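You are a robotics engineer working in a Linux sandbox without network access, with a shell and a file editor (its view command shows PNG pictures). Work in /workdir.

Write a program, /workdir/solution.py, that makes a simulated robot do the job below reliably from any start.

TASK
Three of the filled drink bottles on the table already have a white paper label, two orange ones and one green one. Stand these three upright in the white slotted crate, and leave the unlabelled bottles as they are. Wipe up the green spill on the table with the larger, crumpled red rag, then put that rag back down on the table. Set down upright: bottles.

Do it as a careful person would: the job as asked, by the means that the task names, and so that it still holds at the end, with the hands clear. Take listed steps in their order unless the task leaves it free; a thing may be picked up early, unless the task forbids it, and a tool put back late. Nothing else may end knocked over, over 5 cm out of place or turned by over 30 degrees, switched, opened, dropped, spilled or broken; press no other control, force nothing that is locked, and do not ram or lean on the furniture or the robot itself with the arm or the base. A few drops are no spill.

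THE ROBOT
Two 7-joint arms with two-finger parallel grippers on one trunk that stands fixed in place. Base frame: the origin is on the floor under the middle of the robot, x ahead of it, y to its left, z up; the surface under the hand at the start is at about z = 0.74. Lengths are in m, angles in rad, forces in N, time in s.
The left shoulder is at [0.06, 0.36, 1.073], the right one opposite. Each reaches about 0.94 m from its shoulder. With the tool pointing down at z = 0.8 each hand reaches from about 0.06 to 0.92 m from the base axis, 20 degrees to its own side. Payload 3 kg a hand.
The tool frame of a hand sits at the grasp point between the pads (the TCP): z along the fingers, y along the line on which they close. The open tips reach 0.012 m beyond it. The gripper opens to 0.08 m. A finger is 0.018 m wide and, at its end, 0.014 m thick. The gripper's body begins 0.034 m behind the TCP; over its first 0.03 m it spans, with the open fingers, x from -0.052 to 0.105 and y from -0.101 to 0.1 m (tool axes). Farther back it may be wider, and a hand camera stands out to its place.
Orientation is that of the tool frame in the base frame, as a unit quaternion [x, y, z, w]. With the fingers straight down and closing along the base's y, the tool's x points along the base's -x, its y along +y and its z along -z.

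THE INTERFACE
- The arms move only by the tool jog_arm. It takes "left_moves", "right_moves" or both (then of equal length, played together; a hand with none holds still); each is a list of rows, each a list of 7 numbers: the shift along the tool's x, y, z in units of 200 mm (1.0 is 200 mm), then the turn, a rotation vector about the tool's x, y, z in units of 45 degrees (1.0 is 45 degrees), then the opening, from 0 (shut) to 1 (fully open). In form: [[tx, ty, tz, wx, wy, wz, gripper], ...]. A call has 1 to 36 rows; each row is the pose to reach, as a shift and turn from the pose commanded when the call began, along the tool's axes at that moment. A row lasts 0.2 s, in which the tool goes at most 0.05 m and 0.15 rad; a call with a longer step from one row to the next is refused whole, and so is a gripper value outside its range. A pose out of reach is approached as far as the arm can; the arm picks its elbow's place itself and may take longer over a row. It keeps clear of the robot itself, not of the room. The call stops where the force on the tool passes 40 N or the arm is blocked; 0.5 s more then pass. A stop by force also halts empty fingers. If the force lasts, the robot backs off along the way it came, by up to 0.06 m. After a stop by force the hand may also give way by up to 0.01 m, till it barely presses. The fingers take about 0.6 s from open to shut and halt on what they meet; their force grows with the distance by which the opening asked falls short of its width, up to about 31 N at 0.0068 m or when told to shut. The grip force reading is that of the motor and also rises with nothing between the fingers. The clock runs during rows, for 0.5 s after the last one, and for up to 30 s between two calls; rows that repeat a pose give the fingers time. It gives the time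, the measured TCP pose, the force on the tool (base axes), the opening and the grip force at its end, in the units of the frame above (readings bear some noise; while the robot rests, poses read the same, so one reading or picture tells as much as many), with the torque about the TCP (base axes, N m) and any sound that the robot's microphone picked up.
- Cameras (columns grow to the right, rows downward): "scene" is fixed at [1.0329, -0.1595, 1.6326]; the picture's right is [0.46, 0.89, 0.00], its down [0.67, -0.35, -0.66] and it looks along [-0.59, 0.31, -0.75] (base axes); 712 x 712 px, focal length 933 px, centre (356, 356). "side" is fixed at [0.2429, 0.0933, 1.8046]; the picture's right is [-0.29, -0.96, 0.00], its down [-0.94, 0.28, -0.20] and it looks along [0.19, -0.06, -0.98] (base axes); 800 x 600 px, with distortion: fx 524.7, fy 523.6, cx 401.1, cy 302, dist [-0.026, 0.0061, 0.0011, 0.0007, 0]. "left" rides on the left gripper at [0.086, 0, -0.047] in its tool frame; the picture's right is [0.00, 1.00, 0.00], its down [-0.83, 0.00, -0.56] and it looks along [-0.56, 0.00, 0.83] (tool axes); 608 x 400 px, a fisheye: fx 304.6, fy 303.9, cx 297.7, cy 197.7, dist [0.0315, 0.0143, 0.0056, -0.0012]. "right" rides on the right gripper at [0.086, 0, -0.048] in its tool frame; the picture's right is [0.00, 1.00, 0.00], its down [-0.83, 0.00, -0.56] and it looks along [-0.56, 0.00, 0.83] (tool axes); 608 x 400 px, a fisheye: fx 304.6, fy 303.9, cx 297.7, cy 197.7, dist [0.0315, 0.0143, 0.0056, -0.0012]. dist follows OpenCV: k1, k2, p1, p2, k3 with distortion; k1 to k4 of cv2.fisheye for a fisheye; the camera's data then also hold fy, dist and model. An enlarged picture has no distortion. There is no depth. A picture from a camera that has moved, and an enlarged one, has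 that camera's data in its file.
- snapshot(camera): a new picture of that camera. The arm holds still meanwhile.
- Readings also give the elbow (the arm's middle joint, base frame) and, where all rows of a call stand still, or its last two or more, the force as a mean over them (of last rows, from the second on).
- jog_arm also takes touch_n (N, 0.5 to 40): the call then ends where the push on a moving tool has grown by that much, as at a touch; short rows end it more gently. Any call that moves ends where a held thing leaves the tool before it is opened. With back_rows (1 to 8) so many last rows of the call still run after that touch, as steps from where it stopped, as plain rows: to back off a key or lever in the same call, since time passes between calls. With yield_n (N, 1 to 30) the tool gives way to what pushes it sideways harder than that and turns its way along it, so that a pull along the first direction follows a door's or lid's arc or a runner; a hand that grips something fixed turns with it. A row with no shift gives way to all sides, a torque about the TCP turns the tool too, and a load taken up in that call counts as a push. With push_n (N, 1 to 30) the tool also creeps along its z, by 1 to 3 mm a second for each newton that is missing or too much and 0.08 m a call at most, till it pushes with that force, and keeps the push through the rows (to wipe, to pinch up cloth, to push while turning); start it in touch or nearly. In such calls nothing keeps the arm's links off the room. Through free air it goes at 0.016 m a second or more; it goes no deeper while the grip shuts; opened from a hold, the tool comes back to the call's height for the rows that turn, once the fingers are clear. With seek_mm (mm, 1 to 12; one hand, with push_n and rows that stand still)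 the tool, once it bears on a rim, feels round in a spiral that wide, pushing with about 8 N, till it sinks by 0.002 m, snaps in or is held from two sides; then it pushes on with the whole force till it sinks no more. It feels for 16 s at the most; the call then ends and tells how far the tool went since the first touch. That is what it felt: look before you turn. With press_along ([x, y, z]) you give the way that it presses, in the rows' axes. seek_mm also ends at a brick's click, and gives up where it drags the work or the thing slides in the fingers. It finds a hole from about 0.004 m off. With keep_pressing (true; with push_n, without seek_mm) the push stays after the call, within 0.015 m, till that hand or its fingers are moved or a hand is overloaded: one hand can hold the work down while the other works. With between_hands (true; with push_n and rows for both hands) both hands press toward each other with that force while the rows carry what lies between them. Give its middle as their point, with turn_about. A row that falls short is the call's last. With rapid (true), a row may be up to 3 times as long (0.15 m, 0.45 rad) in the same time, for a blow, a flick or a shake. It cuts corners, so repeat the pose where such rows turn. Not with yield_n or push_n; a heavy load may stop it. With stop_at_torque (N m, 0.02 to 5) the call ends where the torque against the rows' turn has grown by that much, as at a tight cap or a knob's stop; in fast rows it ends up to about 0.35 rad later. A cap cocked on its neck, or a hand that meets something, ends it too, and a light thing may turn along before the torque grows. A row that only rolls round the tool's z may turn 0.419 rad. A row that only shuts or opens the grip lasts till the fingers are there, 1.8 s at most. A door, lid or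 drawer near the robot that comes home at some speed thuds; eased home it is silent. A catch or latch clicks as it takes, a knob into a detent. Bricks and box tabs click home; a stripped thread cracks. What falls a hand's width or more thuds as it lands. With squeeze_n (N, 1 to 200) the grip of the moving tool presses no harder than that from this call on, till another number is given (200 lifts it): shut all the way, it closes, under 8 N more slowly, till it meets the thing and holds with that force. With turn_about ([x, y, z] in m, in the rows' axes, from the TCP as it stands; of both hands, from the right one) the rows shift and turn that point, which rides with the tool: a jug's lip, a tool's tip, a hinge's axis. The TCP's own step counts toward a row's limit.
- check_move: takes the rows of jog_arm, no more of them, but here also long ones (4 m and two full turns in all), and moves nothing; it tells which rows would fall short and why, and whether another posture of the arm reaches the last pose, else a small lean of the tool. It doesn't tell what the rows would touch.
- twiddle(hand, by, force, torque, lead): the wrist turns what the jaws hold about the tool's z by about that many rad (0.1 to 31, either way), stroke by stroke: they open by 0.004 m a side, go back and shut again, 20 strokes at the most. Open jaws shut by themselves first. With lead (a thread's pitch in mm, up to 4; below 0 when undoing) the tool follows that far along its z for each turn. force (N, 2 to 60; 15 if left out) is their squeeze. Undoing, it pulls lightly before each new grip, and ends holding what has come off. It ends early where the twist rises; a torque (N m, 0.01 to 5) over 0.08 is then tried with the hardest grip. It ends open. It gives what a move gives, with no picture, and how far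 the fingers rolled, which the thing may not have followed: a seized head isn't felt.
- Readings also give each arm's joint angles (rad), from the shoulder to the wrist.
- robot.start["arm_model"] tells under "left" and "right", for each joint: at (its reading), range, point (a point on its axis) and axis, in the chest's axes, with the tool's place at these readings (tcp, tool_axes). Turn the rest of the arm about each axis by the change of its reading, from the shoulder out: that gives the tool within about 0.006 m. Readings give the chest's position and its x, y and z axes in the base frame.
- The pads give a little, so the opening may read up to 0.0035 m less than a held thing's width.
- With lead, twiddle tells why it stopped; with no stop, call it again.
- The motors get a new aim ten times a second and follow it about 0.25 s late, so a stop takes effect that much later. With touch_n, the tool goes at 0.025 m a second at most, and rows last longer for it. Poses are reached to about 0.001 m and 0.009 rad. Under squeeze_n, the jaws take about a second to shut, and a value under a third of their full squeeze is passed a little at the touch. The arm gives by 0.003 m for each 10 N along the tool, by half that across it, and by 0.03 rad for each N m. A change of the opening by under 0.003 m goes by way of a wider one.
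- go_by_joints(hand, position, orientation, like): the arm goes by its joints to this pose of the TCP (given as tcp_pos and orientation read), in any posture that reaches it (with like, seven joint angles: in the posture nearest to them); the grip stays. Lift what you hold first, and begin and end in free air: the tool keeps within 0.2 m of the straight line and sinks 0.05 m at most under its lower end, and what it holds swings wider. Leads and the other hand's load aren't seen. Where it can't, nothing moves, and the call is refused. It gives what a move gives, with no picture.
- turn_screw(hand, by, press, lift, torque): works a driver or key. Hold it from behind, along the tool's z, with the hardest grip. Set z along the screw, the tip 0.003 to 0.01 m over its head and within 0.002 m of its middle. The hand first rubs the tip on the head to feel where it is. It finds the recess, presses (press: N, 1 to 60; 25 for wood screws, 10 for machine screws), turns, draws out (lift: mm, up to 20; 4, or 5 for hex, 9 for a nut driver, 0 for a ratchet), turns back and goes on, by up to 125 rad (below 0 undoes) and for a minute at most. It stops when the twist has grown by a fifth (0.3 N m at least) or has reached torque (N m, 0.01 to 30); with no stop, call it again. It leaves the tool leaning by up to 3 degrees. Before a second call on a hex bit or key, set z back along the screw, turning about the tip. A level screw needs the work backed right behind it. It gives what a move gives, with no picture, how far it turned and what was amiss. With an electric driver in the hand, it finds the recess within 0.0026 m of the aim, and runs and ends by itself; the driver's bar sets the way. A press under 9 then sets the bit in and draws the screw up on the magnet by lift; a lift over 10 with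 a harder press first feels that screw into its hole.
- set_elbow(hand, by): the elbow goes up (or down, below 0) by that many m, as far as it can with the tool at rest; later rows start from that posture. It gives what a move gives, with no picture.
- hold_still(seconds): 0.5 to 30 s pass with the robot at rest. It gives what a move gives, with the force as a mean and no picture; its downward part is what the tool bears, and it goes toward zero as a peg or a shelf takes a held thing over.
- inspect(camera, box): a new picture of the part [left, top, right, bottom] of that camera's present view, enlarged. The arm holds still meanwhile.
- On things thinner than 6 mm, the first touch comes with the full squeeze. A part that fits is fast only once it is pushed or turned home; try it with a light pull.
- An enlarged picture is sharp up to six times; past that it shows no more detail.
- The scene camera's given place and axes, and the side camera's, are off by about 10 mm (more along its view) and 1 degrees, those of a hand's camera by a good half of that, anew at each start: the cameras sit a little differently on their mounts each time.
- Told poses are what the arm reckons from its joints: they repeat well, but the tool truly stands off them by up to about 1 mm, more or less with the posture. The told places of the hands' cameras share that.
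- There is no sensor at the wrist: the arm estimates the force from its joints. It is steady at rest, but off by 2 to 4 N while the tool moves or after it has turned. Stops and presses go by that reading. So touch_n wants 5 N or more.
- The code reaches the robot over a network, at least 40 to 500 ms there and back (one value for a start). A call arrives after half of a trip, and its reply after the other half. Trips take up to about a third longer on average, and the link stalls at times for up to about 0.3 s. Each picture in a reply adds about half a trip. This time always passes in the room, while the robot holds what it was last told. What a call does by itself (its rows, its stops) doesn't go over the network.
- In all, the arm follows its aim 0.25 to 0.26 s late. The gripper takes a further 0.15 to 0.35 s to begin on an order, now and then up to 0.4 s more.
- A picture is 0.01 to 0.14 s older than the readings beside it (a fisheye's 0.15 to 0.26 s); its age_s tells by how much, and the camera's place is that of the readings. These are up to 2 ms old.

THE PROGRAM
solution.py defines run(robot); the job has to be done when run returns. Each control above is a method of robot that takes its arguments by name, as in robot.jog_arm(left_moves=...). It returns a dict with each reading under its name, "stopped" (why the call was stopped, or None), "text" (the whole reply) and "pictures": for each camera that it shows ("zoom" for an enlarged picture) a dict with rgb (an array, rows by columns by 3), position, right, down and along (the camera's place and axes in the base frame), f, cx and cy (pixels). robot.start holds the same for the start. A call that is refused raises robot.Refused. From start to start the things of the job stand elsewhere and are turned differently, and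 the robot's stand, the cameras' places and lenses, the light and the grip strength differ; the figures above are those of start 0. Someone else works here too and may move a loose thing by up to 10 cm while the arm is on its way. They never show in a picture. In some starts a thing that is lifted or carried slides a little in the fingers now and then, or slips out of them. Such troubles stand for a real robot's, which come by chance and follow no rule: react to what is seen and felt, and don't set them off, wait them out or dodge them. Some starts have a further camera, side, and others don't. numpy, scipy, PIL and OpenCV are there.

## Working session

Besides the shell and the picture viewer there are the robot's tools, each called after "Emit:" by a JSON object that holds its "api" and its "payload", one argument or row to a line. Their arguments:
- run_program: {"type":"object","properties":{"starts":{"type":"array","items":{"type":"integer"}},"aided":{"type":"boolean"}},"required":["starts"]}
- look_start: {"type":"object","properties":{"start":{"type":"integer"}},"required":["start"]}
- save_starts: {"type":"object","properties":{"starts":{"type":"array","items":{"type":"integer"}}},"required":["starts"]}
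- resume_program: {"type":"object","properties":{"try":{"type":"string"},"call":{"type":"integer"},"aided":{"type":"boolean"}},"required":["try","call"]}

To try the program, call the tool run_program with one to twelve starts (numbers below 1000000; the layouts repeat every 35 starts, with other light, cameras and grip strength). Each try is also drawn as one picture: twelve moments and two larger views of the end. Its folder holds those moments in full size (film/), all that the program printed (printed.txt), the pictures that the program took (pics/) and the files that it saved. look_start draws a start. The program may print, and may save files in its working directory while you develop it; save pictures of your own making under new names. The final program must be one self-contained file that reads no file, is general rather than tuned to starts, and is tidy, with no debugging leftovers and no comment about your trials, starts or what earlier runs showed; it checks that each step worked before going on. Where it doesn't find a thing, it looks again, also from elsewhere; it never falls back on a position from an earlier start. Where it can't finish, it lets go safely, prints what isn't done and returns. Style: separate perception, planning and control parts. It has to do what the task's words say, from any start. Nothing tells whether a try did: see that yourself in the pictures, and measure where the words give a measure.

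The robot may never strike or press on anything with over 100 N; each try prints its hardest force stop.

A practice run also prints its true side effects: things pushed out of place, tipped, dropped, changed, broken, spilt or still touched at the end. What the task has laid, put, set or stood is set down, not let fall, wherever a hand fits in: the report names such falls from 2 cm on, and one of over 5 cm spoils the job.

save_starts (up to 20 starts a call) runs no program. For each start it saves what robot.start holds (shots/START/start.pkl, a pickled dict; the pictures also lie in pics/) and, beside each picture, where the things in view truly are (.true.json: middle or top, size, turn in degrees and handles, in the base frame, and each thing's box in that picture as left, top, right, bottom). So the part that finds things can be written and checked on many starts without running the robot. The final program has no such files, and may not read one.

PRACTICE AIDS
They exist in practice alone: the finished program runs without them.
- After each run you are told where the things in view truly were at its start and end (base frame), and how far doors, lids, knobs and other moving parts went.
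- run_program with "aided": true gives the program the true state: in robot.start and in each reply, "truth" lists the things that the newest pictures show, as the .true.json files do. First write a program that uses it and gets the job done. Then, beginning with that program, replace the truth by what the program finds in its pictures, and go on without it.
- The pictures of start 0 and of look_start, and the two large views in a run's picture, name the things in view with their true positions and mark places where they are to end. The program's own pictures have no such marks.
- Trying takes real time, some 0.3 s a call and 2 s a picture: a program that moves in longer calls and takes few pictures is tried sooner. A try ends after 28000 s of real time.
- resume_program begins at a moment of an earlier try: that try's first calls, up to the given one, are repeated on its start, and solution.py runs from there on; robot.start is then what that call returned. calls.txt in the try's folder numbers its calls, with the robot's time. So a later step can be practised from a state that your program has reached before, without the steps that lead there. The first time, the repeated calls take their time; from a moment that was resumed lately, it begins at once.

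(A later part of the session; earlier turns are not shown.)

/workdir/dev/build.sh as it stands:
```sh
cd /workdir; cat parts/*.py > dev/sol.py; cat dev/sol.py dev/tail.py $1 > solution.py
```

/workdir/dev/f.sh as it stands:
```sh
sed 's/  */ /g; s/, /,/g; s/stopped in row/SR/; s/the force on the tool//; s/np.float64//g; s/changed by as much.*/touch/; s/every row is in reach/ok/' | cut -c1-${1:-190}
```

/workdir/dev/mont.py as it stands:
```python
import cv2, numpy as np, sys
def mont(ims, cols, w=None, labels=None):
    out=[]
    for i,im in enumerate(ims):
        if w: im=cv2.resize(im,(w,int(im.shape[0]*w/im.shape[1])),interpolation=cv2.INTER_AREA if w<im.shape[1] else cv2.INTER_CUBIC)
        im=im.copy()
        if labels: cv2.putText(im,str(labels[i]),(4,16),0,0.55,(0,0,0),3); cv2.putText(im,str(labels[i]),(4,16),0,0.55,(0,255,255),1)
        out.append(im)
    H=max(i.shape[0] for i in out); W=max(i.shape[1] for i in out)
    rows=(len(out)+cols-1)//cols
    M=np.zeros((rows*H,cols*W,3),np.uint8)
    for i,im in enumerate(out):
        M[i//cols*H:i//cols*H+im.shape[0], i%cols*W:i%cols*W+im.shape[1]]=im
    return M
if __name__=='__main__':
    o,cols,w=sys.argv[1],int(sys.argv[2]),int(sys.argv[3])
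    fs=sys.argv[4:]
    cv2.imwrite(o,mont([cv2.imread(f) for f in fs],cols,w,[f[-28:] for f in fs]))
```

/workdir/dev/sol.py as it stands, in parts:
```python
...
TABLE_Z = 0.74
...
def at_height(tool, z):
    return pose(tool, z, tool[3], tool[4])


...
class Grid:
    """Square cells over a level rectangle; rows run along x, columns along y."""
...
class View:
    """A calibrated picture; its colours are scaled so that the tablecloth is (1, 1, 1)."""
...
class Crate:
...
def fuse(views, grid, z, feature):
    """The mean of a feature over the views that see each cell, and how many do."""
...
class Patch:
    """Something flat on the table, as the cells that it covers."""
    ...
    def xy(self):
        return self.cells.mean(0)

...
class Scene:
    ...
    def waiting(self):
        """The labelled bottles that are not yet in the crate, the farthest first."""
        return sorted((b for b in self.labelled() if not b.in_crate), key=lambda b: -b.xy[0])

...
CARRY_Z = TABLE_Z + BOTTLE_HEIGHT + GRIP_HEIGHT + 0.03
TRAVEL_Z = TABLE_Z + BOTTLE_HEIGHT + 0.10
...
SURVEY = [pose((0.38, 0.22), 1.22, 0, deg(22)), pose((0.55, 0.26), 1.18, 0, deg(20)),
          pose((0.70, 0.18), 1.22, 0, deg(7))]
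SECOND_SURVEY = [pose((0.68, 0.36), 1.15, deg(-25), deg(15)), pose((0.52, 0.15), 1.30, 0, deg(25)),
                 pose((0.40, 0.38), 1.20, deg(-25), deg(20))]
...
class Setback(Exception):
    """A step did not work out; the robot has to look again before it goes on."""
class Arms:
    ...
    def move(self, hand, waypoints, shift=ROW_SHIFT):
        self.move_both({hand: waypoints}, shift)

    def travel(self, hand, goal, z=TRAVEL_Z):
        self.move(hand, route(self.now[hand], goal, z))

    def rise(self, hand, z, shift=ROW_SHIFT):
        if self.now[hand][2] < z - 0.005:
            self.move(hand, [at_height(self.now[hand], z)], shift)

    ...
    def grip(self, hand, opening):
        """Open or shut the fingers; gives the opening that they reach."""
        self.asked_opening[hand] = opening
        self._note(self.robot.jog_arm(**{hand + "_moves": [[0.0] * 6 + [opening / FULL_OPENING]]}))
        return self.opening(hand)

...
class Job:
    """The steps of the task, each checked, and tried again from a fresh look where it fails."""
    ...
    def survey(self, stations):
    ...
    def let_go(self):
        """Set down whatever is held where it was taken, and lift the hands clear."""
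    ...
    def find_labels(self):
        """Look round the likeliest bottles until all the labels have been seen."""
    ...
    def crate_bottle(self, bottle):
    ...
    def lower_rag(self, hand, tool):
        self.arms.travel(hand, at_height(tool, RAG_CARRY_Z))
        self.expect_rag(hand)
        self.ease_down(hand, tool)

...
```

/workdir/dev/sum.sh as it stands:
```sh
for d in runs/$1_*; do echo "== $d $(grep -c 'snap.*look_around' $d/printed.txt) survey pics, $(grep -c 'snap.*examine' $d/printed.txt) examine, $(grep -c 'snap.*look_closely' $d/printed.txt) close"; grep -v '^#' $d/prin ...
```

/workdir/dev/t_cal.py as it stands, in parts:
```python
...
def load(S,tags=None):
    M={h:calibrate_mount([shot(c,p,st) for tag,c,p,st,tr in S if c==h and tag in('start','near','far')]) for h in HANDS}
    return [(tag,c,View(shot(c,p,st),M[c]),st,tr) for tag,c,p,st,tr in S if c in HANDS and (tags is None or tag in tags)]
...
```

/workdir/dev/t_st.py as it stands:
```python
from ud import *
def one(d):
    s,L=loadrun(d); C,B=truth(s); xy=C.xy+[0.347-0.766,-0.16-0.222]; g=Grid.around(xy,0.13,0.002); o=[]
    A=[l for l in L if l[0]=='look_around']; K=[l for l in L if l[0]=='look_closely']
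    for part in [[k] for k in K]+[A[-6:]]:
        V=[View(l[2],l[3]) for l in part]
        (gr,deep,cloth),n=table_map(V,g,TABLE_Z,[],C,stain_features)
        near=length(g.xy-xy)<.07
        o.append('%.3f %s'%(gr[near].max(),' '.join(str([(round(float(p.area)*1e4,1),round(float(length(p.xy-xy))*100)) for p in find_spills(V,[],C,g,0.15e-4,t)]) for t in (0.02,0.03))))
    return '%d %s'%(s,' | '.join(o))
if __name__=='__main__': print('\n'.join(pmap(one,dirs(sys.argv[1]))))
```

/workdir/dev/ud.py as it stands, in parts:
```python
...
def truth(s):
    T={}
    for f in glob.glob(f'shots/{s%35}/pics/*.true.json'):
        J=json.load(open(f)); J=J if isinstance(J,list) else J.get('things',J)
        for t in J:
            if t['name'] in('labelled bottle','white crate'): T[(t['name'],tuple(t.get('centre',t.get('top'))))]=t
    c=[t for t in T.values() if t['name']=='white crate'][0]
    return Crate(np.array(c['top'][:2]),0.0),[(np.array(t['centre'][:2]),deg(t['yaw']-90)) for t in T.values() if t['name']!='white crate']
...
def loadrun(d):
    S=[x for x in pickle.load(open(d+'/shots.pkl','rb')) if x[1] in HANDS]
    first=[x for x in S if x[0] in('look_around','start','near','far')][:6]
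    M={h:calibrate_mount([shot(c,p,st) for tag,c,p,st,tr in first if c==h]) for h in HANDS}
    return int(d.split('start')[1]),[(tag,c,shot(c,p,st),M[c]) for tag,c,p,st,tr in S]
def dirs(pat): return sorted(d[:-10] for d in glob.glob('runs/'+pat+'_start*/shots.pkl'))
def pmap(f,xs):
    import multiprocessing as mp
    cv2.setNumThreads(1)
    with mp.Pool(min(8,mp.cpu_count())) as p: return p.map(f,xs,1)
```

View /workdir/out/m1.png

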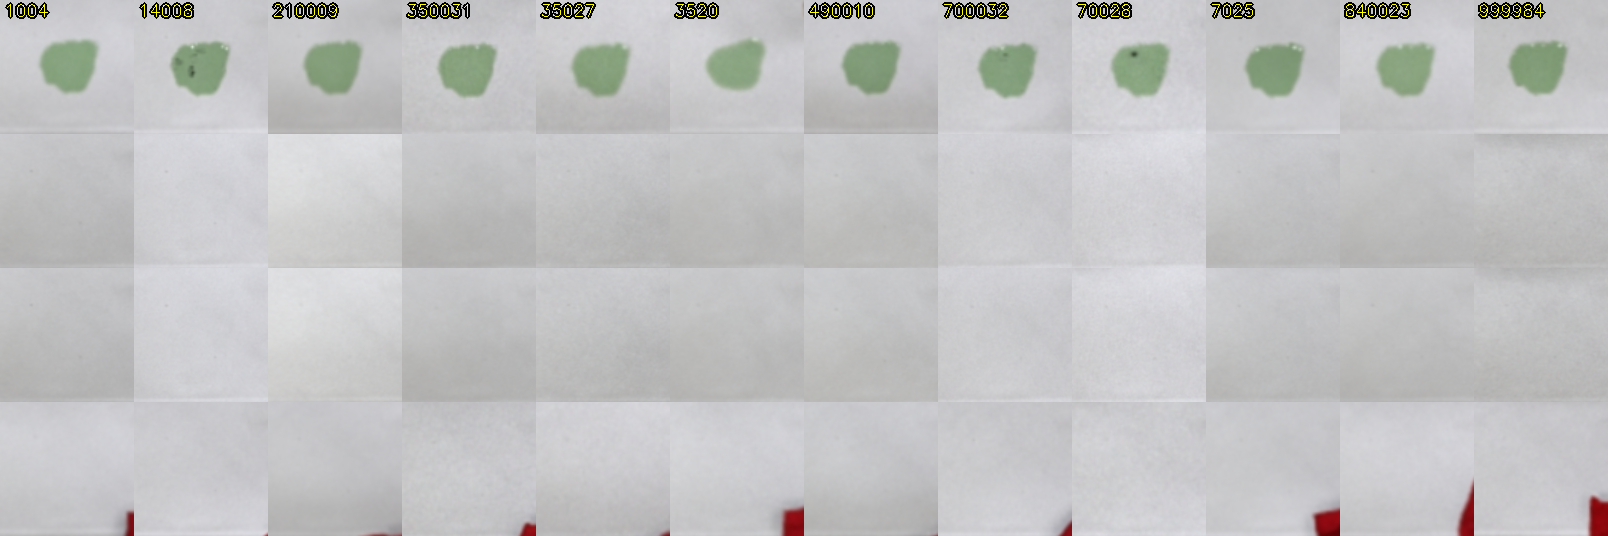

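View /workdir/runs/011_start490010/film.png

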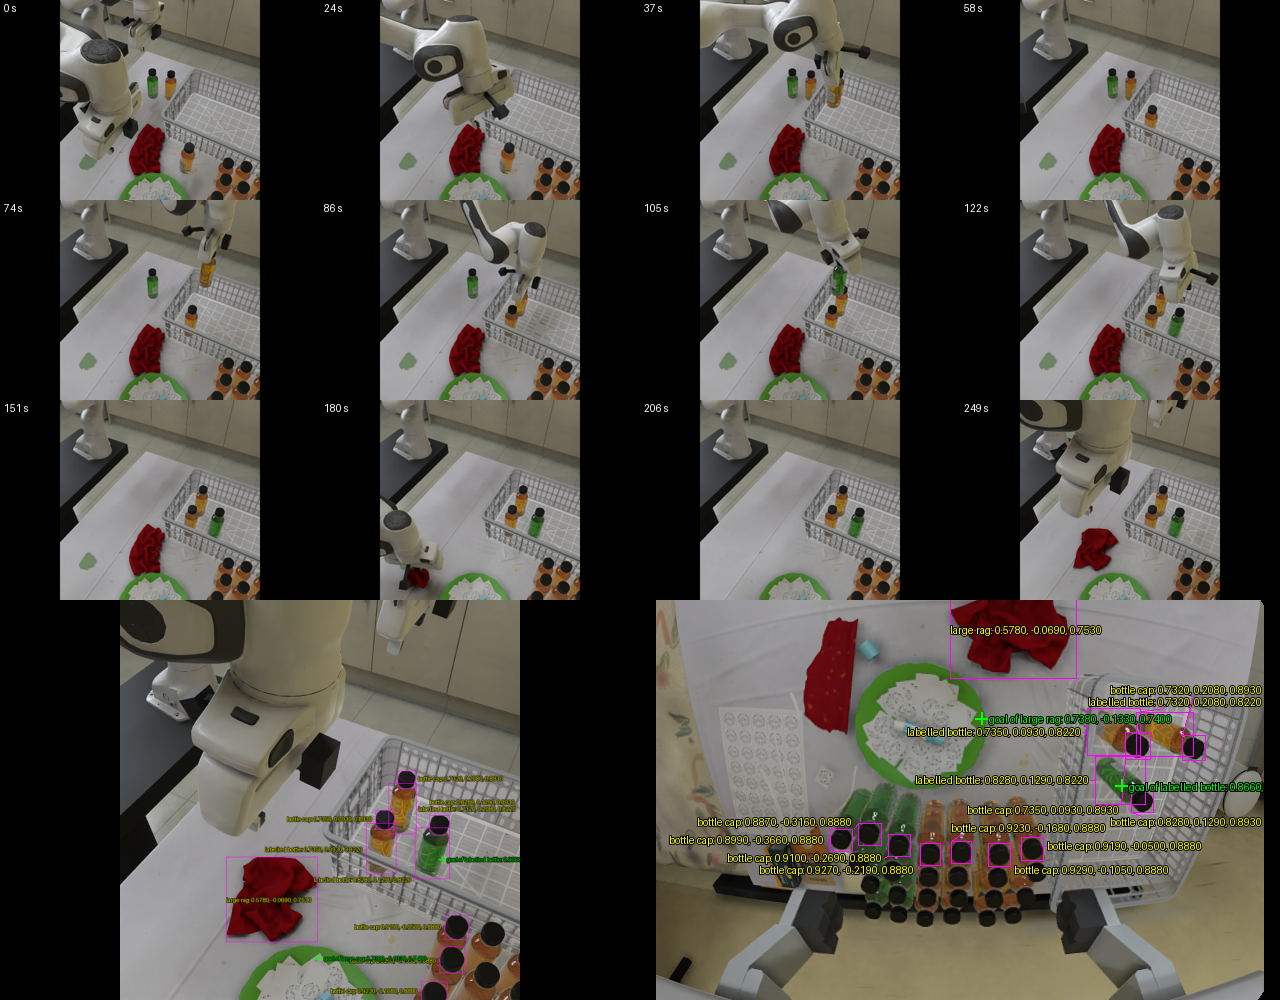

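```bash
cd /workdir && cp dev/sol.py dev/sol_v3_good.py && cp -r parts parts_v3 && grep -v 'snap' runs/011_start490010/printed.txt | sh dev/f.sh 150 | head -90
```

```text
# 1 t 2.6 left 8 [0.6996,0.1796,1.2203] y-0 p7 F [1.2,-0.9,0.4] op 0.08 0.1 
# 1 t 2.6 right 8 [0.6999,-0.18,1.2203] y-0 p7 F [2.6,-1.2,-1.5] op 0.08 0.1 
# 4 t 6.1 left 5 [0.55,0.2605,1.1798] y0 p20 F [0.0,-0.7,-0.2] op 0.08 0.0 
# 4 t 6.1 right 5 [0.5499,-0.2601,1.1799] y0 p20 F [2.4,-0.2,-0.9] op 0.08 0.0 
# 7 t 9.5 left 5 [0.3808,0.22,1.2192] y-0 p22 F [-0.7,-0.1,0.5] op 0.08 0.0 
# 7 t 9.5 right 5 [0.3807,-0.2201,1.2197] y0 p22 F [2.7,-0.4,0.0] op 0.08 0.1 
# scene Crate(xy=array([0.875 ,0.1675]),yaw=(-0.013962634015954637)) 28 [([0.791,-0.06],'orange',15,0.078),([0.58,0.233],'orange',4,0.391),([0.503,0.2
# 10 t 18.4 left 6 [0.4187,0.4193,1.1502] y-0 p0 F [2.3,-0.8,-0.3] op 0.08 0.1 
# 11 check ok
# 12 t 24.2 right 22 [0.715,-0.0889,1.0383] y153 p20 F [0.9,-3.1,1.3] op 0.055 0.1 
# 13 t 26.6 right 6 [0.7918,-0.0603,0.9654] y-173 p20 F [-0.7,-2.2,1.6] op 0.055 0.1 
# 15 t 28.9 right 3 [0.7874,-0.0581,0.923] y-173 p20 F [1.9,-0.7,0.5] op 0.055 0.0 
# 16 t 31.6 right 9 {'touch_n': 6.0} [0.7883,-0.058,0.883] y-172 p20 F [0.1,-2.0,0.5] op 0.055 0.0 
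# 17 t 33.4 right 1 [0.7883,-0.0581,0.8828] y-172 p20 F [-0.1,-2.4,0.5] op 0.032 44.5 
# 18 t 36.6 right 10 [0.7339,0.0927,1.0713] y-161 p20 F [2.1,-1.6,-2.4] op 0.032 44.3 
# 20 t 43.4 right 22 {'touch_n': 6.0} [0.7338,0.0918,0.9627] y-161 p20 F [-1.1,-2.0,-3.1] op 0.032 44.2 
# 21 t 47.8 right 18 {'touch_n': 6.0} [0.7336,0.0932,0.8879] y-161 p20 F [1.6,0.3,-2.7] op 0.032 44.4 SR 18 (right hand):  touch
# 22 t 49.4 right 1 [0.7338,0.0932,0.888] y-161 p20 F [0.8,-0.5,0.5] op 0.055 0.1 
# 23 t 51.5 right 5 [0.7336,0.0928,0.9969] y-161 p20 F [1.9,0.6,-1.7] op 0.055 0.0 
# 25 t 57.9 right 22 [0.4983,-0.2925,1.1103] y50 p5 F [0.9,2.1,-1.1] op 0.055 0.1 
# 26 t 60.2 right 7 [0.4205,-0.4204,1.1505] y0 p0 F [0.6,3.8,-0.3] op 0.055 0.1 
# 27 check ok
# 28 t 63.7 left 9 [0.5799,0.2326,0.9653] y1 p-0 F [0.9,-0.1,1.0] op 0.055 0.0 
# 30 t 66.0 left 3 [0.5775,0.2344,0.9223] y1 p0 F [2.5,-1.1,-0.4] op 0.055 0.0 
# 31 t 68.7 left 8 {'touch_n': 6.0} [0.5766,0.2341,0.8829] y1 p-0 F [-2.0,-0.2,1.4] op 0.055 0.1 
# 32 t 70.8 left 1 [0.5767,0.2342,0.8831] y1 p-0 F [-2.3,0.7,1.3] op 0.032 44.5 
# 33 t 74.0 left 10 [0.7355,0.2079,1.0695] y2 p0 F [-1.0,0.1,-2.1] op 0.032 43.8 
# 35 t 80.6 left 22 {'touch_n': 6.0} [0.7355,0.2073,0.961] y2 p-0 F [-0.1,-0.1,-2.2] op 0.032 43.7 
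# 36 t 84.9 left 17 {'touch_n': 6.0} [0.7345,0.2084,0.8886] y2 p0 F [1.8,-0.1,-3.9] op 0.032 43.4 SR 17 (left hand):  touch
# 37 t 86.4 left 1 [0.7336,0.2079,0.8887] y2 p0 F [1.6,0.6,-0.3] op 0.055 0.0 
# 38 t 88.3 left 5 [0.7336,0.2083,0.9967] y2 p0 F [-0.9,-1.7,-2.0] op 0.055 0.1 
# 40 check ok
# 41 t 92.4 left 8 [0.5028,0.2053,0.9661] y-4 p20 F [-1.3,0.2,-0.4] op 0.055 0.1 
# 43 t 94.8 left 3 [0.5006,0.2076,0.923] y-5 p20 F [1.5,-0.9,0.4] op 0.055 0.1 
# 44 t 97.5 left 9 {'touch_n': 6.0} [0.4999,0.2066,0.8827] y-4 p20 F [-1.2,0.1,-0.9] op 0.055 0.1 
# 45 t 99.3 left 1 [0.4999,0.2067,0.8828] y-4 p20 F [-1.3,0.0,0.4] op 0.0316 44.0 
# 46 t 104.6 left 22 [0.7235,0.1537,1.0676] y-125 p20 F [0.6,-1.4,-5.1] op 0.0316 44.4 
# 47 t 107.2 left 8 [0.8277,0.1297,1.0713] y178 p20 F [2.4,0.2,-3.6] op 0.0316 44.4 
# 49 t 113.8 left 22 {'touch_n': 6.0} [0.8274,0.1294,0.9638] y178 p20 F [-2.1,-1.1,-1.2] op 0.0316 44.0 
# 50 t 118.2 left 18 {'touch_n': 6.0} [0.8277,0.1298,0.888] y178 p20 F [1.8,-1.7,-0.8] op 0.0316 43.9 SR 17 (left hand):  touch
# 51 t 119.8 left 1 [0.8279,0.1298,0.8881] y178 p20 F [1.7,0.6,0.2] op 0.0554 0.1 
# 52 t 121.8 left 5 [0.8273,0.1305,0.9968] y178 p20 F [2.8,-0.1,-0.3] op 0.0554 0.0 
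# 54 t 124.1 left 1 [0.8275,0.1302,0.9971] y178 p20 F [0.4,0.5,0.0] op 0.0796 0.0 
# 55 t 125.7 right 1 [0.421,-0.4199,1.1506] y0 p0 F [1.1,2.0,-0.3] op 0.08 0.0 
# 56 t 131.1 left 22 [0.7195,0.1716,1.1849] y-28 p9 F [-0.4,2.3,1.1] op 0.0796 0.1 
# 57 t 133.0 left 4 [0.6996,0.1801,1.2215] y-0 p7 F [0.2,1.8,1.1] op 0.0796 0.2 
# 58 t 136.2 left 10 [0.7005,0.18,1.2184] y-0 p7 F [0.2,2.3,1.2] op 0.0796 0.0 
# 58 t 136.2 right 10 [0.7003,-0.1805,1.2199] y-0 p7 F [0.8,2.4,0.3] op 0.08 0.0 
# 61 t 139.9 left 5 [0.5484,0.2596,1.1804] y0 p20 F [0.9,3.3,1.7] op 0.0796 0.0 
# 61 t 139.9 right 5 [0.549,-0.26,1.181] y0 p20 F [1.0,4.9,0.4] op 0.08 0.0 
# 64 t 144.1 left 5 [0.3822,0.2202,1.2196] y-0 p22 F [-1.4,2.1,2.0] op 0.0796 0.1 
# 64 t 144.1 right 5 [0.3823,-0.219,1.2201] y-0 p22 F [1.1,1.9,-1.7] op 0.08 0.1 
# scene Crate(xy=array([0.875 ,0.1675]),yaw=(-0.013962634015954637)) 27 [([0.736,0.092],'orange',17,0.179),([0.737,0.207],'orange',17,0.263),([0.834,0
# 67 t 151.2 left 6 [0.4179,0.4198,1.1515] y-0 p0 F [-0.5,3.0,0.8] op 0.0796 0.1 
# 68 check ok
# 69 t 157.3 right 19 [0.6323,-0.0915,0.9098] y108 p0 F [-1.1,2.4,1.1] op 0.08 0.1 
# 71 t 160.1 right 6 [0.6334,-0.0893,0.7788] y109 p0 F [-0.3,2.7,0.6] op 0.08 0.0 
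# 72 t 163.8 right 13 {'touch_n': 6.0} [0.6333,-0.0892,0.7543] y109 p-0 F [-0.4,-1.0,3.1] op 0.08 0.0 
# 73 t 169.8 right 1 [0.6335,-0.0887,0.7543] y109 p-0 F [1.0,-1.7,3.9] op 0.0035 11.8 
# 74 t 172.1 right 7 [0.6328,-0.0895,0.9079] y109 p-0 F [0.5,-0.1,-1.5] op 0.0035 11.3 
# 76 check ok
# 77 t 176.6 right 11 [0.5138,-0.2235,0.91] y111 p-0 F [0.2,-0.5,0.6] op 0.0035 11.1 
# 79 t 179.5 right 6 [0.5142,-0.2233,0.7806] y111 p0 F [0.9,0.7,-0.5] op 0.0035 11.4 
# 80 t 183.2 right 13 {'touch_n': 6.0} [0.5152,-0.2243,0.756] y111 p-0 F [-0.1,-1.7,1.1] op 0.0035 11.7 
# 81 t 188.5 right 22 [0.4891,-0.1571,0.7554] y111 p0 F [-0.6,-1.0,-0.6] op 0.0035 11.3 
# 82 t 193.9 right 22 [0.4712,-0.2609,0.7562] y111 p-0 F [-0.5,-1.1,-1.0] op 0.0035 10.8 
# 83 t 198.7 right 19 [0.5028,-0.2494,0.7559] y111 p-0 F [-0.6,-2.3,0.0] op 0.0035 11.0 
# 84 t 200.9 right 6 [0.5018,-0.2501,0.9103] y110 p-0 F [-1.1,-0.6,0.6] op 0.0035 11.9 
# 86 t 206.3 right 19 [0.4198,-0.4192,1.1499] y0 p-0 F [-1.4,0.3,-2.3] op 0.0035 10.7 
# 87 check ok
# 88 t 211.0 left 12 [0.5124,-0.0121,1.0296] y-0 p20 F [-0.6,4.5,0.1] op 0.0796 0.0 
# 90 t 216.2 left 12 [0.4179,0.4194,1.1502] y0 p0 F [1.7,2.3,2.9] op 0.0796 0.1 
# 91 check ok
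# 92 t 221.7 right 20 [0.5723,-0.0855,0.9097] y118 p0 F [-0.2,-1.6,1.6] op 0.0035 11.0 
# 94 t 224.6 right 6 [0.5739,-0.0863,0.7814] y118 p-0 F [-1.5,-2.3,0.2] op 0.0035 10.9 
# 95 t 228.2 right 13 {'touch_n': 6.0} [0.574,-0.0859,0.756] y118 p0 F [-0.6,1.3,1.6] op 0.0035 10.6 
# 96 t 230.1 right 1 [0.574,-0.0861,0.7558] y118 p0 F [-0.8,0.7,0.3] op 0.08 0.0 
# 97 t 233.1 right 10 [0.5733,-0.0869,0.9971] y118 p-0 F [0.9,0.4,2.0] op 0.08 0.0 
# 98 t 237.5 right 17 [0.3812,-0.2213,1.22] y0 p22 F [-1.2,2.7,-1.8] op 0.08 0.1 
# 99 t 239.7 left 6 [0.3812,0.2205,1.2205] y0 p22 F [-0.5,3.3,0.8] op 0.0796 0.1 
# 99 t 239.7 right 6 [0.3798,-0.2198,1.2203] y0 p22 F [-0.3,2.0,0.6] op 0.08 0.1 
# 102 t 243.9 left 5 [0.5486,0.259,1.1806] y-0 p20 F [0.0,1.2,-1.5] op 0.0796 0.1 
# 102 t 243.9 right 5 [0.5492,-0.2603,1.1803] y-0 p20 F [0.9,3.7,-0.2] op 0.08 0.0 
# 105 t 247.3 left 5 [0.6987,0.18,1.2217] y0 p7 F [-1.5,0.3,0.9] op 0.0796 0.0 
# 105 t 247.3 right 5 [0.6986,-0.1805,1.2203] y-0 p7 F [0.0,3.2,0.6] op 0.08 0.0 
# scene Crate(xy=array([0.8785,0.175 ]),yaw=(-0.0008726646259971664)) 26 [([0.736,0.092],'orange',17,0.181),([0.737,0.207],'orange',17,0.264),([0.834,
The job is done.
 
```

```bash
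cd /workdir && python3 - <<'EOF'
import json,glob
seen=set()
for f in glob.glob('shots/0/pics/*.true.json'):
    J=json.load(open(f)); J=J if isinstance(J,list) else J.get('things',J)
    for t in J:
        if t['name'] not in seen: seen.add(t['name']); print({k:v for k,v in t.items() if k not in('box','corners')})
EOF
cat > dev/t_diff.py <<'EOF'
from ud import *
def one(d):
    s,L=loadrun(d); C,B=truth(s)
    A=[l for l in L if l[0]=='look_around']
    if len(A)<12: return None
    g=Grid((C.xy[0]-0.55,C.xy[0]+0.28,C.xy[1]-0.85,C.xy[1]+0.3),0.005)
    def m(part):
        V=[View(l[2],l[3]) for l in part]
        return np.moveaxis(fuse(V,g,TABLE_Z+0.01,lambda c:np.moveaxis(c,-1,0))[0],0,-1)
    a,b=m(A[:6]),m(A[-6:])
    return s,np.clip(np.abs(a-b)*500,0,255).astype(np.uint8)
if __name__=='__main__':
    R=[r for p in sys.argv[1:] for r in pmap(one,dirs(p)) if r]; cv2.imwrite('out/m1.png',mont([r[1] for r in R],6,None,[r[0] for r in R]))
EOF
python3 dev/t_diff.py 008 010 011
```

```text
{'name': 'labelled bottle', 'centre': [0.291, 0.057, 0.817], 'size': [0.05, 0.048, 0.154], 'yaw': 49.0, 'tilt': 0, 'foot_top_z': [0.74, 0.894]}
{'name': 'white crate', 'top': [0.766, 0.222, 0.745], 'size': [0.264, 0.402], 'yaw': -90.0}
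{'name': 'large rag', 'centre': [0.528, -0.01, 0.751], 'top_z': 0.77, 'own_corners': [[0.488, 0.087, 0.74], [0.545, -0.105, 0.74], [0.597, -0.085, 0.74], [0.542, 0.089, 0.74]], 'lies_open': 0.43}
{'name': 'white work table', 'top': [0.638, -0.083, 0.74], 'size': [1.217, 0.855], 'yaw': -90.0}
{'name': 'bottle cap', 'centre': [0.386, 0.227, 0.888], 'size': [0.033, 0.033, 0.018], 'yaw': 102.0, 'tilt': 0, 'foot_top_z': [0.879, 0.897]}
{'name': 'paper label', 'centre': [0.576, -0.175, 0.75], 'top_z': 0.756, 'own_corners': [[0.555, -0.192, 0.756], [0.56, -0.152, 0.756], [0.598, -0.157, 0.746], [0.593, -0.197, 0.745]], 'lies_open': 1.0}
{'name': 'glue cap', 'centre': [0.511, -0.271, 0.753], 'size': [0.026, 0.026, 0.03], 'yaw': -56.0, 'tilt': 90, 'foot_top_z': [0.735, 0.77]}
```

View /workdir/out/m1.png

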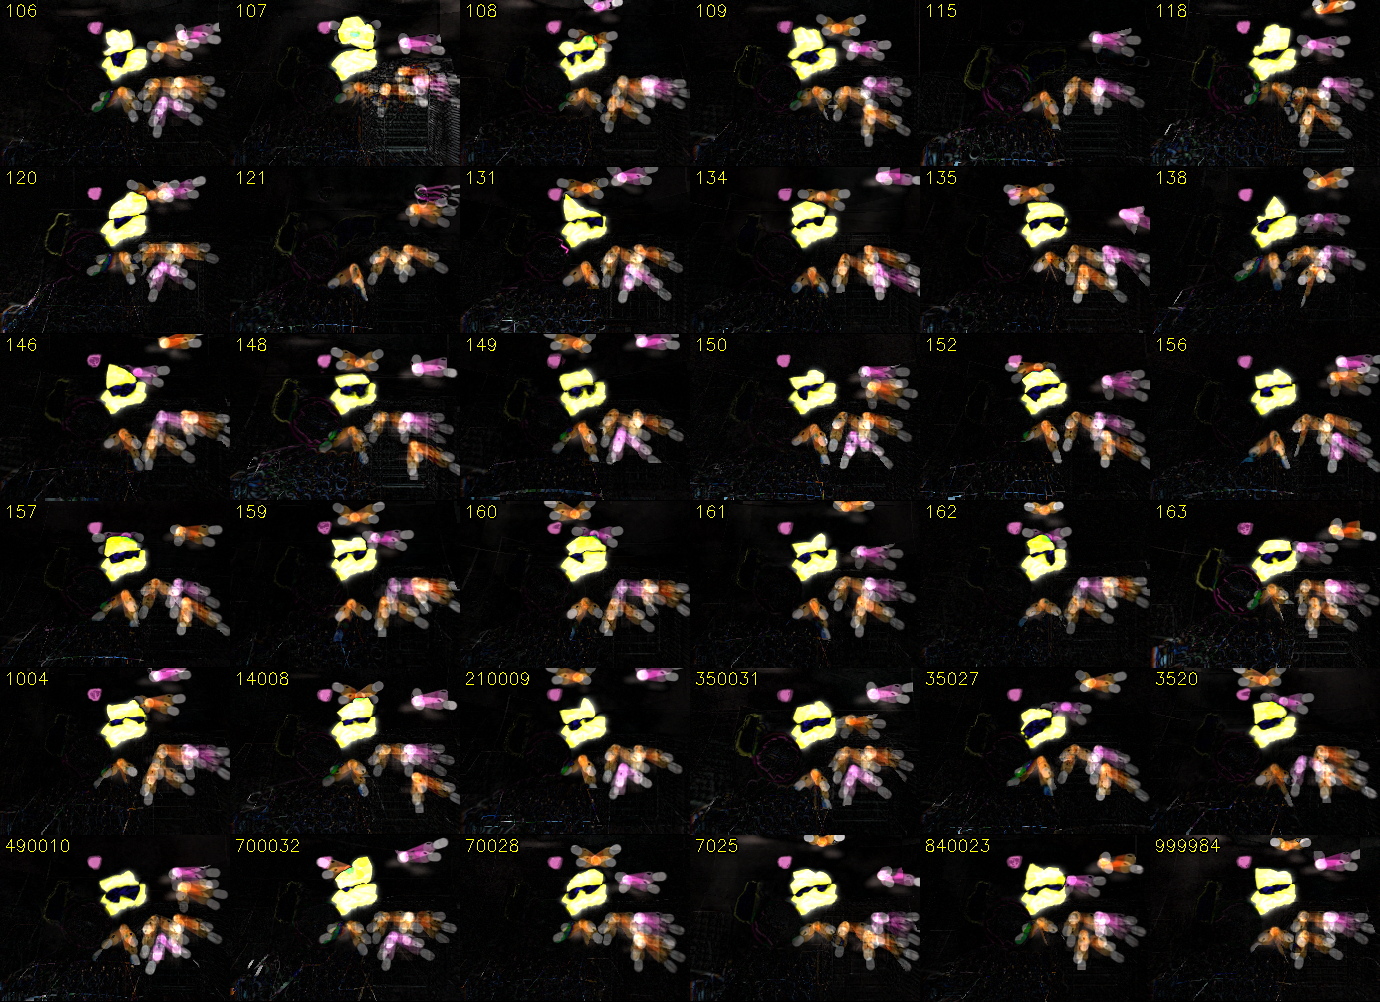

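```bash
cd /workdir && cat > dev/x_troubleA.py <<'EOF'

# ---------------- dev: faked troubles
_N={}
def _nth(k):
    _N[k]=_N.get(k,0)+1; return _N[k]
_cb=Job.crate_bottle
def _cb2(self,b):
    n=_nth('cb')
    if n==1: print('FAKE bottle moved'); b.xy=b.xy+[-0.05,0.0]
    if n==2: print('FAKE crate moved'); self.scene.crate=Crate(self.scene.crate.xy+[-0.04,0.07],self.scene.crate.yaw)
    return _cb(self,b)
Job.crate_bottle=_cb2
_sic=Job.stand_in_crate
def _sic2(self,hand,place,b):
    n=_nth('sic'); a=self.arms
    if n==2:
        print('FAKE low slip'); self.scene.bottles.remove(b)
        a.rise(hand,a.now[hand][2]+0.03); a.grip(hand,0.04); a.grip(hand,0.0); raise Setback('fake: it left the tool')
    if n==3:
        print('FAKE slide'); a.grip(hand,0.04); a.rise(hand,a.now[hand][2]+0.012); a.grip(hand,0.0)
    return _sic(self,hand,place,b)
Job.stand_in_crate=_sic2
_ur=Job.use_rag
def _ur2(self,rag,stain):
    if _nth('ur')==1: print('FAKE rag moved'); rag=Patch(rag.cells+[-0.05,0.03],rag.area,rag.folds)
    return _ur(self,rag,stain)
Job.use_rag=_ur2
_w=Job.wipe
def _w2(self,hand,paths):
    n=_nth('w'); a=self.arms
    if n==1:
        print('FAKE rag drop'); a.travel(hand,at_height(0.5*(a.now[hand]+paths[0][0]),TRAVEL_Z)); a.grip(hand,0.05); a.grip(hand,0.0); raise Setback('fake: it left the tool')
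    if n==2:
        print('FAKE rag lost in wipe'); self.lower_rag(hand,paths[0][0]); a.move(hand,paths[0][1:2],0.014); a.grip(hand,0.05); a.rise(hand,0.82); a.grip(hand,0.0); raise Setback('fake: it left the tool')
    return _w(self,hand,paths)
Job.wipe=_w2
EOF
sh dev/build.sh dev/x_troubleA.py
```

```text
(no output)
```

Emit:
{"api": "run_program", "payload": {
  "starts": [176,184,202]
}}

```text
start 176: the program ran to its end; ended at 433 s after 254 calls; force stops 0; side effects: none; picture: runs/012_start176/film.png
truly, at the start (base frame, m): labelled bottle middle [0.45, 0.128, 0.817], turned 147.0 degrees; white crate top [0.766, 0.171, 0.745], turned -90.0 degrees; labelled bottle middle [0.389, 0.229, 0.817], turned -4.0 degrees; labelled bottle middle [0.671, -0.07, 0.817], turned 122.0 degrees; large rag middle [0.528, -0.06, 0.751], its own corners [[0.488, 0.037, 0.74], [0.545, -0.155, 0.74], [0.597, -0.135, 0.74], [0.542, 0.039, 0.74]], 43% lying open; white work table top [0.637, -0.134, 0.74], turned -90.0 degrees; bottle cap middle [0.389, 0.229, 0.888], turned -4.0 degrees; bottle cap middle [0.45, 0.128, 0.888], turned 147.0 degrees; bottle cap middle [0.671, -0.07, 0.888], turned 122.0 degrees; paper label middle [0.576, -0.225, 0.75], its own corners [[0.555, -0.242, 0.756], [0.56, -0.203, 0.756], [0.598, -0.207, 0.746], [0.593, -0.247, 0.745]], 100% lying open; glue cap middle [0.511, -0.321, 0.753], turned -57.0 degrees; paper label middle [0.59, -0.202, 0.751], its own corners [[0.566, -0.191, 0.761], [0.602, -0.176, 0.752], [0.616, -0.213, 0.746], [0.578, -0.227, 0.749]], 100% lying open; paper label middle [0.592, -0.192, 0.751], its own corners [[0.607, -0.215, 0.745], [0.615, -0.176, 0.748], [0.578, -0.17, 0.762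], [0.568, -0.207, 0.753]], 100% lying open; paper label middle [0.587, -0.256, 0.748], its own corners [[0.566, -0.238, 0.753], [0.57, -0.278, 0.753], [0.609, -0.274, 0.746], [0.604, -0.234, 0.743]], 100% lying open; paper label middle [0.595, -0.269, 0.748], its own corners [[0.571, -0.254, 0.751], [0.581, -0.293, 0.753], [0.619, -0.283, 0.746], [0.609, -0.244, 0.745]], 100% lying open; paper label middle [0.604, -0.243, 0.745], its own corners [[0.616, -0.269, 0.744], [0.579, -0.255, 0.75], [0.593, -0.218, 0.746], [0.63, -0.232, 0.743]], 100% lying open
truly, at the end (base frame, m): labelled bottle middle [0.628, 0.093, 0.822], turned 154.0 degrees; white crate top [0.766, 0.171, 0.745], turned -90.0 degrees; labelled bottle middle [0.72, 0.13, 0.822], turned -1.0 degrees; labelled bottle middle [0.626, 0.213, 0.822], turned 127.0 degrees; large rag middle [0.466, -0.069, 0.758], its own corners [[0.386, -0.084, 0.74], [0.45, -0.084, 0.751], [0.547, -0.03, 0.744], [0.427, -0.105, 0.74]], 22% lying open; white work table top [0.637, -0.134, 0.74], turned -90.0 degrees; bottle cap middle [0.72, 0.13, 0.893], turned -1.0 degrees; bottle cap middle [0.626, 0.213, 0.893], turned 127.0 degrees; bottle cap middle [0.628, 0.093, 0.893], turned 154.0 degrees; bottle cap middle [0.823, -0.168, 0.888], turned -51.0 degrees; bottle cap middle [0.827, -0.219, 0.888], turned -17.0 degrees; bottle cap middle [0.81, -0.269, 0.888], turned 159.0 degrees; bottle cap middle [0.829, -0.105, 0.888], turned 80.0 degrees; bottle cap middle [0.787, -0.316, 0.888], turned 98.0 degrees; bottle cap middle [0.819, -0.051, 0.888], turned 25.0 degrees; bottle cap middle [0.877, -0.173, 0.888], turned 35.0 degrees

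start 184: the program ran to its end; ended at 465 s after 264 calls; force stops 0; side effects: none; picture: runs/012_start184/film.png
truly, at the start (base frame, m): labelled bottle middle [0.363, -0.091, 0.817], turned -52.0 degrees; white crate top [0.866, 0.171, 0.745], turned -90.0 degrees; labelled bottle middle [0.35, 0.23, 0.817], turned -81.0 degrees; labelled bottle middle [0.776, -0.063, 0.817], turned 107.0 degrees; large rag middle [0.628, -0.06, 0.751], its own corners [[0.588, 0.037, 0.74], [0.645, -0.155, 0.74], [0.697, -0.135, 0.74], [0.642, 0.039, 0.74]], 43% lying open; white work table top [0.737, -0.134, 0.74], turned -90.0 degrees; bottle cap middle [0.35, 0.23, 0.888], turned -81.0 degrees; bottle cap middle [0.363, -0.091, 0.888], turned -52.0 degrees; glue cap middle [0.611, -0.321, 0.753], turned -57.0 degrees; paper label middle [0.676, -0.225, 0.75], its own corners [[0.655, -0.242, 0.756], [0.66, -0.203, 0.756], [0.698, -0.207, 0.746], [0.693, -0.247, 0.745]], 100% lying open; paper label middle [0.69, -0.202, 0.751], its own corners [[0.666, -0.191, 0.761], [0.702, -0.176, 0.752], [0.716, -0.213, 0.746], [0.678, -0.227, 0.749]], 100% lying open; paper label middle [0.687, -0.256, 0.748], its own corners [[0.666, -0.238, 0.753], [0.67, -0.278, 0.753], [0.709, -0.274, 0.746], [0.704, -0.234, 0.743]], 100% lying open; paper label middle [0.692, -0.192, 0.751], its own corners [[0.707, -0.215, 0.745], [0.715, -0.176, 0.748], [0.678, -0.17, 0.762], [0.668, -0.207, 0.753]], 100% lying open; paper label middle [0.695, -0.269, 0.748], its own corners [[0.671, -0.254, 0.751], [0.681, -0.293, 0.753], [0.719, -0.283, 0.746], [0.709, -0.244, 0.745]], 100% lying open; paper label middle [0.704, -0.243, 0.745], its own corners [[0.716, -0.269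, 0.744], [0.679, -0.255, 0.75], [0.693, -0.218, 0.746], [0.73, -0.232, 0.743]], 100% lying open; paper label middle [0.703, -0.282, 0.749], its own corners [[0.715, -0.257, 0.746], [0.678, -0.269, 0.752], [0.692, -0.306, 0.757], [0.728, -0.295, 0.746]], 100% lying open
truly, at the end (base frame, m): labelled bottle middle [0.728, 0.091, 0.822], turned -47.0 degrees; white crate top [0.866, 0.171, 0.745], turned -90.0 degrees; labelled bottle middle [0.821, 0.13, 0.822], turned 91.0 degrees; labelled bottle middle [0.727, 0.218, 0.822], turned 7.0 degrees; large rag middle [0.553, -0.115, 0.755], its own corners [[0.595, -0.061, 0.751], [0.541, -0.218, 0.743], [0.634, -0.133, 0.74], [0.578, -0.088, 0.74]], 30% lying open; white work table top [0.737, -0.134, 0.74], turned -90.0 degrees; bottle cap middle [0.727, 0.218, 0.893], turned 7.0 degrees; bottle cap middle [0.728, 0.091, 0.893], turned -47.0 degrees; bottle cap middle [0.821, 0.13, 0.893], turned 91.0 degrees; bottle cap middle [0.923, -0.168, 0.888], turned -51.0 degrees; bottle cap middle [0.91, -0.269, 0.888], turned 159.0 degrees; bottle cap middle [0.887, -0.316, 0.888], turned 98.0 degrees; bottle cap middle [0.927, -0.219, 0.888], turned -17.0 degrees; bottle cap middle [0.929, -0.105, 0.888], turned 80.0 degrees; bottle cap middle [0.919, -0.051, 0.888], turned 25.0 degrees; bottle cap middle [0.899, -0.366, 0.888], turned -54.0 degrees

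start 202: the program ran to its end; ended at 439 s after 261 calls; force stops 0; side effects: none; picture: runs/012_start202/film.png
truly, at the start (base frame, m): labelled bottle middle [0.39, 0.126, 0.817], turned -137.0 degrees; white crate top [0.866, 0.122, 0.745], turned -90.0 degrees; labelled bottle middle [0.508, 0.001, 0.817], turned 60.0 degrees; labelled bottle middle [0.78, -0.12, 0.817], turned 152.0 degrees; large rag middle [0.628, -0.11, 0.751], its own corners [[0.588, -0.013, 0.74], [0.645, -0.205, 0.74], [0.697, -0.185, 0.74], [0.642, -0.011, 0.74]], 43% lying open; white work table top [0.738, -0.183, 0.74], turned -90.0 degrees; bottle cap middle [0.508, 0.001, 0.888], turned 60.0 degrees; bottle cap middle [0.39, 0.126, 0.888], turned -137.0 degrees; glue cap middle [0.611, -0.371, 0.753], turned -56.0 degrees; paper label middle [0.676, -0.275, 0.75], its own corners [[0.655, -0.292, 0.756], [0.66, -0.252, 0.756], [0.698, -0.257, 0.746], [0.693, -0.297, 0.745]], 100% lying open; paper label middle [0.687, -0.306, 0.748], its own corners [[0.666, -0.288, 0.753], [0.67, -0.328, 0.753], [0.709, -0.323, 0.746], [0.704, -0.284, 0.743]], 100% lying open; paper label middle [0.695, -0.318, 0.748], its own corners [[0.671, -0.304, 0.751], [0.681, -0.342, 0.753], [0.719, -0.333, 0.746], [0.709, -0.294, 0.745]], 100% lying open; paper label middle [0.69, -0.251, 0.751], its own corners [[0.666, -0.241, 0.761], [0.702, -0.226, 0.752], [0.716, -0.262, 0.746], [0.678, -0.277, 0.749]], 100% lying open; paper label middle [0.703, -0.332, 0.749], its own corners [[0.715, -0.307, 0.746], [0.678, -0.319, 0.752], [0.692, -0.356, 0.757], [0.728, -0.344, 0.746]], 100% lying open; paper label middle [0.692, -0.241, 0.751], its own corners [[0.707, -0.265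, 0.745], [0.715, -0.226, 0.748], [0.678, -0.219, 0.762], [0.668, -0.257, 0.753]], 100% lying open; paper label middle [0.706, -0.337, 0.748], its own corners [[0.733, -0.343, 0.744], [0.712, -0.31, 0.743], [0.679, -0.331, 0.751], [0.701, -0.365, 0.753]], 100% lying open
truly, at the end (base frame, m): labelled bottle middle [0.822, 0.198, 0.822], turned -144.0 degrees; white crate top [0.866, 0.122, 0.745], turned -90.0 degrees; labelled bottle middle [0.728, 0.158, 0.822], turned 68.0 degrees; labelled bottle middle [0.726, 0.05, 0.822], turned 166.0 degrees; large rag middle [0.587, -0.137, 0.758], its own corners [[0.61, -0.084, 0.74], [0.583, -0.19, 0.74], [0.614, -0.189, 0.74], [0.628, -0.119, 0.74]], 20% lying open; white work table top [0.738, -0.183, 0.74], turned -90.0 degrees; bottle cap middle [0.728, 0.158, 0.893], turned 68.0 degrees; bottle cap middle [0.822, 0.198, 0.893], turned -144.0 degrees; bottle cap middle [0.726, 0.05, 0.893], turned 166.0 degrees; bottle cap middle [0.923, -0.218, 0.888], turned -51.0 degrees; bottle cap middle [0.929, -0.155, 0.888], turned 80.0 degrees; bottle cap middle [0.919, -0.1, 0.888], turned 25.0 degrees; bottle cap middle [0.927, -0.269, 0.888], turned -17.0 degrees; bottle cap middle [0.91, -0.319, 0.888], turned 159.0 degrees; bottle cap middle [0.887, -0.366, 0.888], turned 98.0 degrees; bottle cap middle [0.977, -0.222, 0.888], turned 35.0 degrees
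```

```bash
cd /workdir; sh dev/sum.sh 012; python3 dev/t_st.py 012
```

```text
== runs/012_start176 64 survey pics, 2 examine, 1 close
      1 FAKE bottle moved
      1 Looking again: the bottle is not where it was.
      1 FAKE crate moved
      1 FAKE low slip
      1 Looking again: fake: it left the tool.
      1 FAKE slide
      1 FAKE rag moved
      1 Looking again: the rag is not where it was.
      1 FAKE rag drop
      1 Looking again: fake: it left the tool.
      1 FAKE rag lost in wipe
      1 Looking again: fake: it left the tool.
      1 The job is done.
== runs/012_start184 64 survey pics, 3 examine, 1 close
      1 FAKE bottle moved
      1 Looking again: the bottle is not where it was.
      1 FAKE crate moved
      1 FAKE low slip
      1 Looking again: fake: it left the tool.
      1 FAKE slide
      1 FAKE rag moved
      1 Looking again: the rag is not where it was.
      1 FAKE rag drop
      1 Looking again: fake: it left the tool.
      1 FAKE rag lost in wipe
      1 Looking again: fake: it left the tool.
      1 The job is done.
== runs/012_start202 64 survey pics, 3 examine, 1 close
      1 FAKE bottle moved
      1 Looking again: the bottle is not where it was.
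      1 FAKE crate moved
      1 FAKE low slip
      1 Looking again: fake: it left the tool.
      1 FAKE slide
      1 FAKE rag moved
      1 Looking again: the rag is not where it was.
      1 FAKE rag drop
      1 Looking again: fake: it left the tool.
      1 FAKE rag lost in wipe
      1 Looking again: fake: it left the tool.
      1 The job is done.
176 0.000 [] [] | 0.000 [] []
184 0.003 [] [] | 0.001 [] []
202 0.004 [] [] | 0.001 [] []
```

View /workdir/runs/012_start184/film.png

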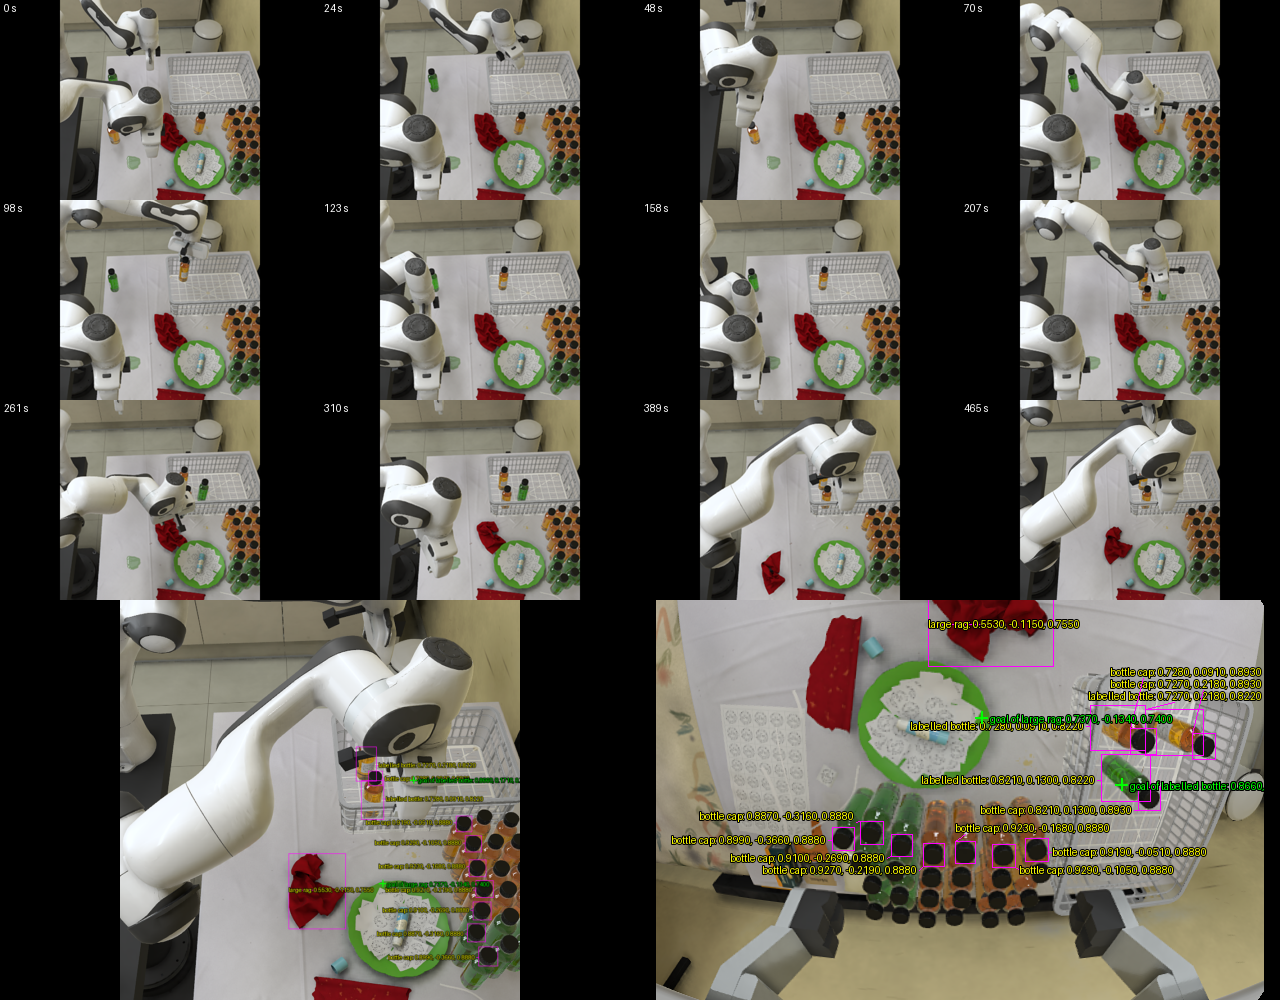

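```bash
cd /workdir && cat > dev/x_troubleB.py <<'EOF'

# ---------------- dev: faked drops
_N={}
def _nth(k):
    _N[k]=_N.get(k,0)+1; return _N[k]
def _sic2(self,hand,place,b):
    n=_nth('sic'); a=self.arms; self.scene.bottles.remove(b)
    if n==1: a.travel(hand,at_height(place,CARRY_Z),CARRY_Z)
    if n==2: a.rise(hand,a.now[hand][2]+0.09)
    if n==3: a.rise(hand,CARRY_Z)
    print('FAKE drop',n,a.now[hand].round(3))
    a.asked_opening[hand]=0.05
    if n==3: a.move(hand,[at_height(0.5*(place+a.now[hand]),CARRY_Z)])
    a.grip(hand,0.05); self.held=None; a.rise(hand,TRAVEL_Z)
Job.stand_in_crate=_sic2
def _run(robot):
    j=Job(robot); j.survey(SURVEY); j.find_labels()
    for b in j.scene.waiting():
        try: j.crate_bottle(b)
        except Setback as e: print(e); j.let_go()
    j.survey(SURVEY+SECOND_SURVEY)
EOF
sh dev/build.sh dev/x_troubleB.py
```

```text
(no output)
```

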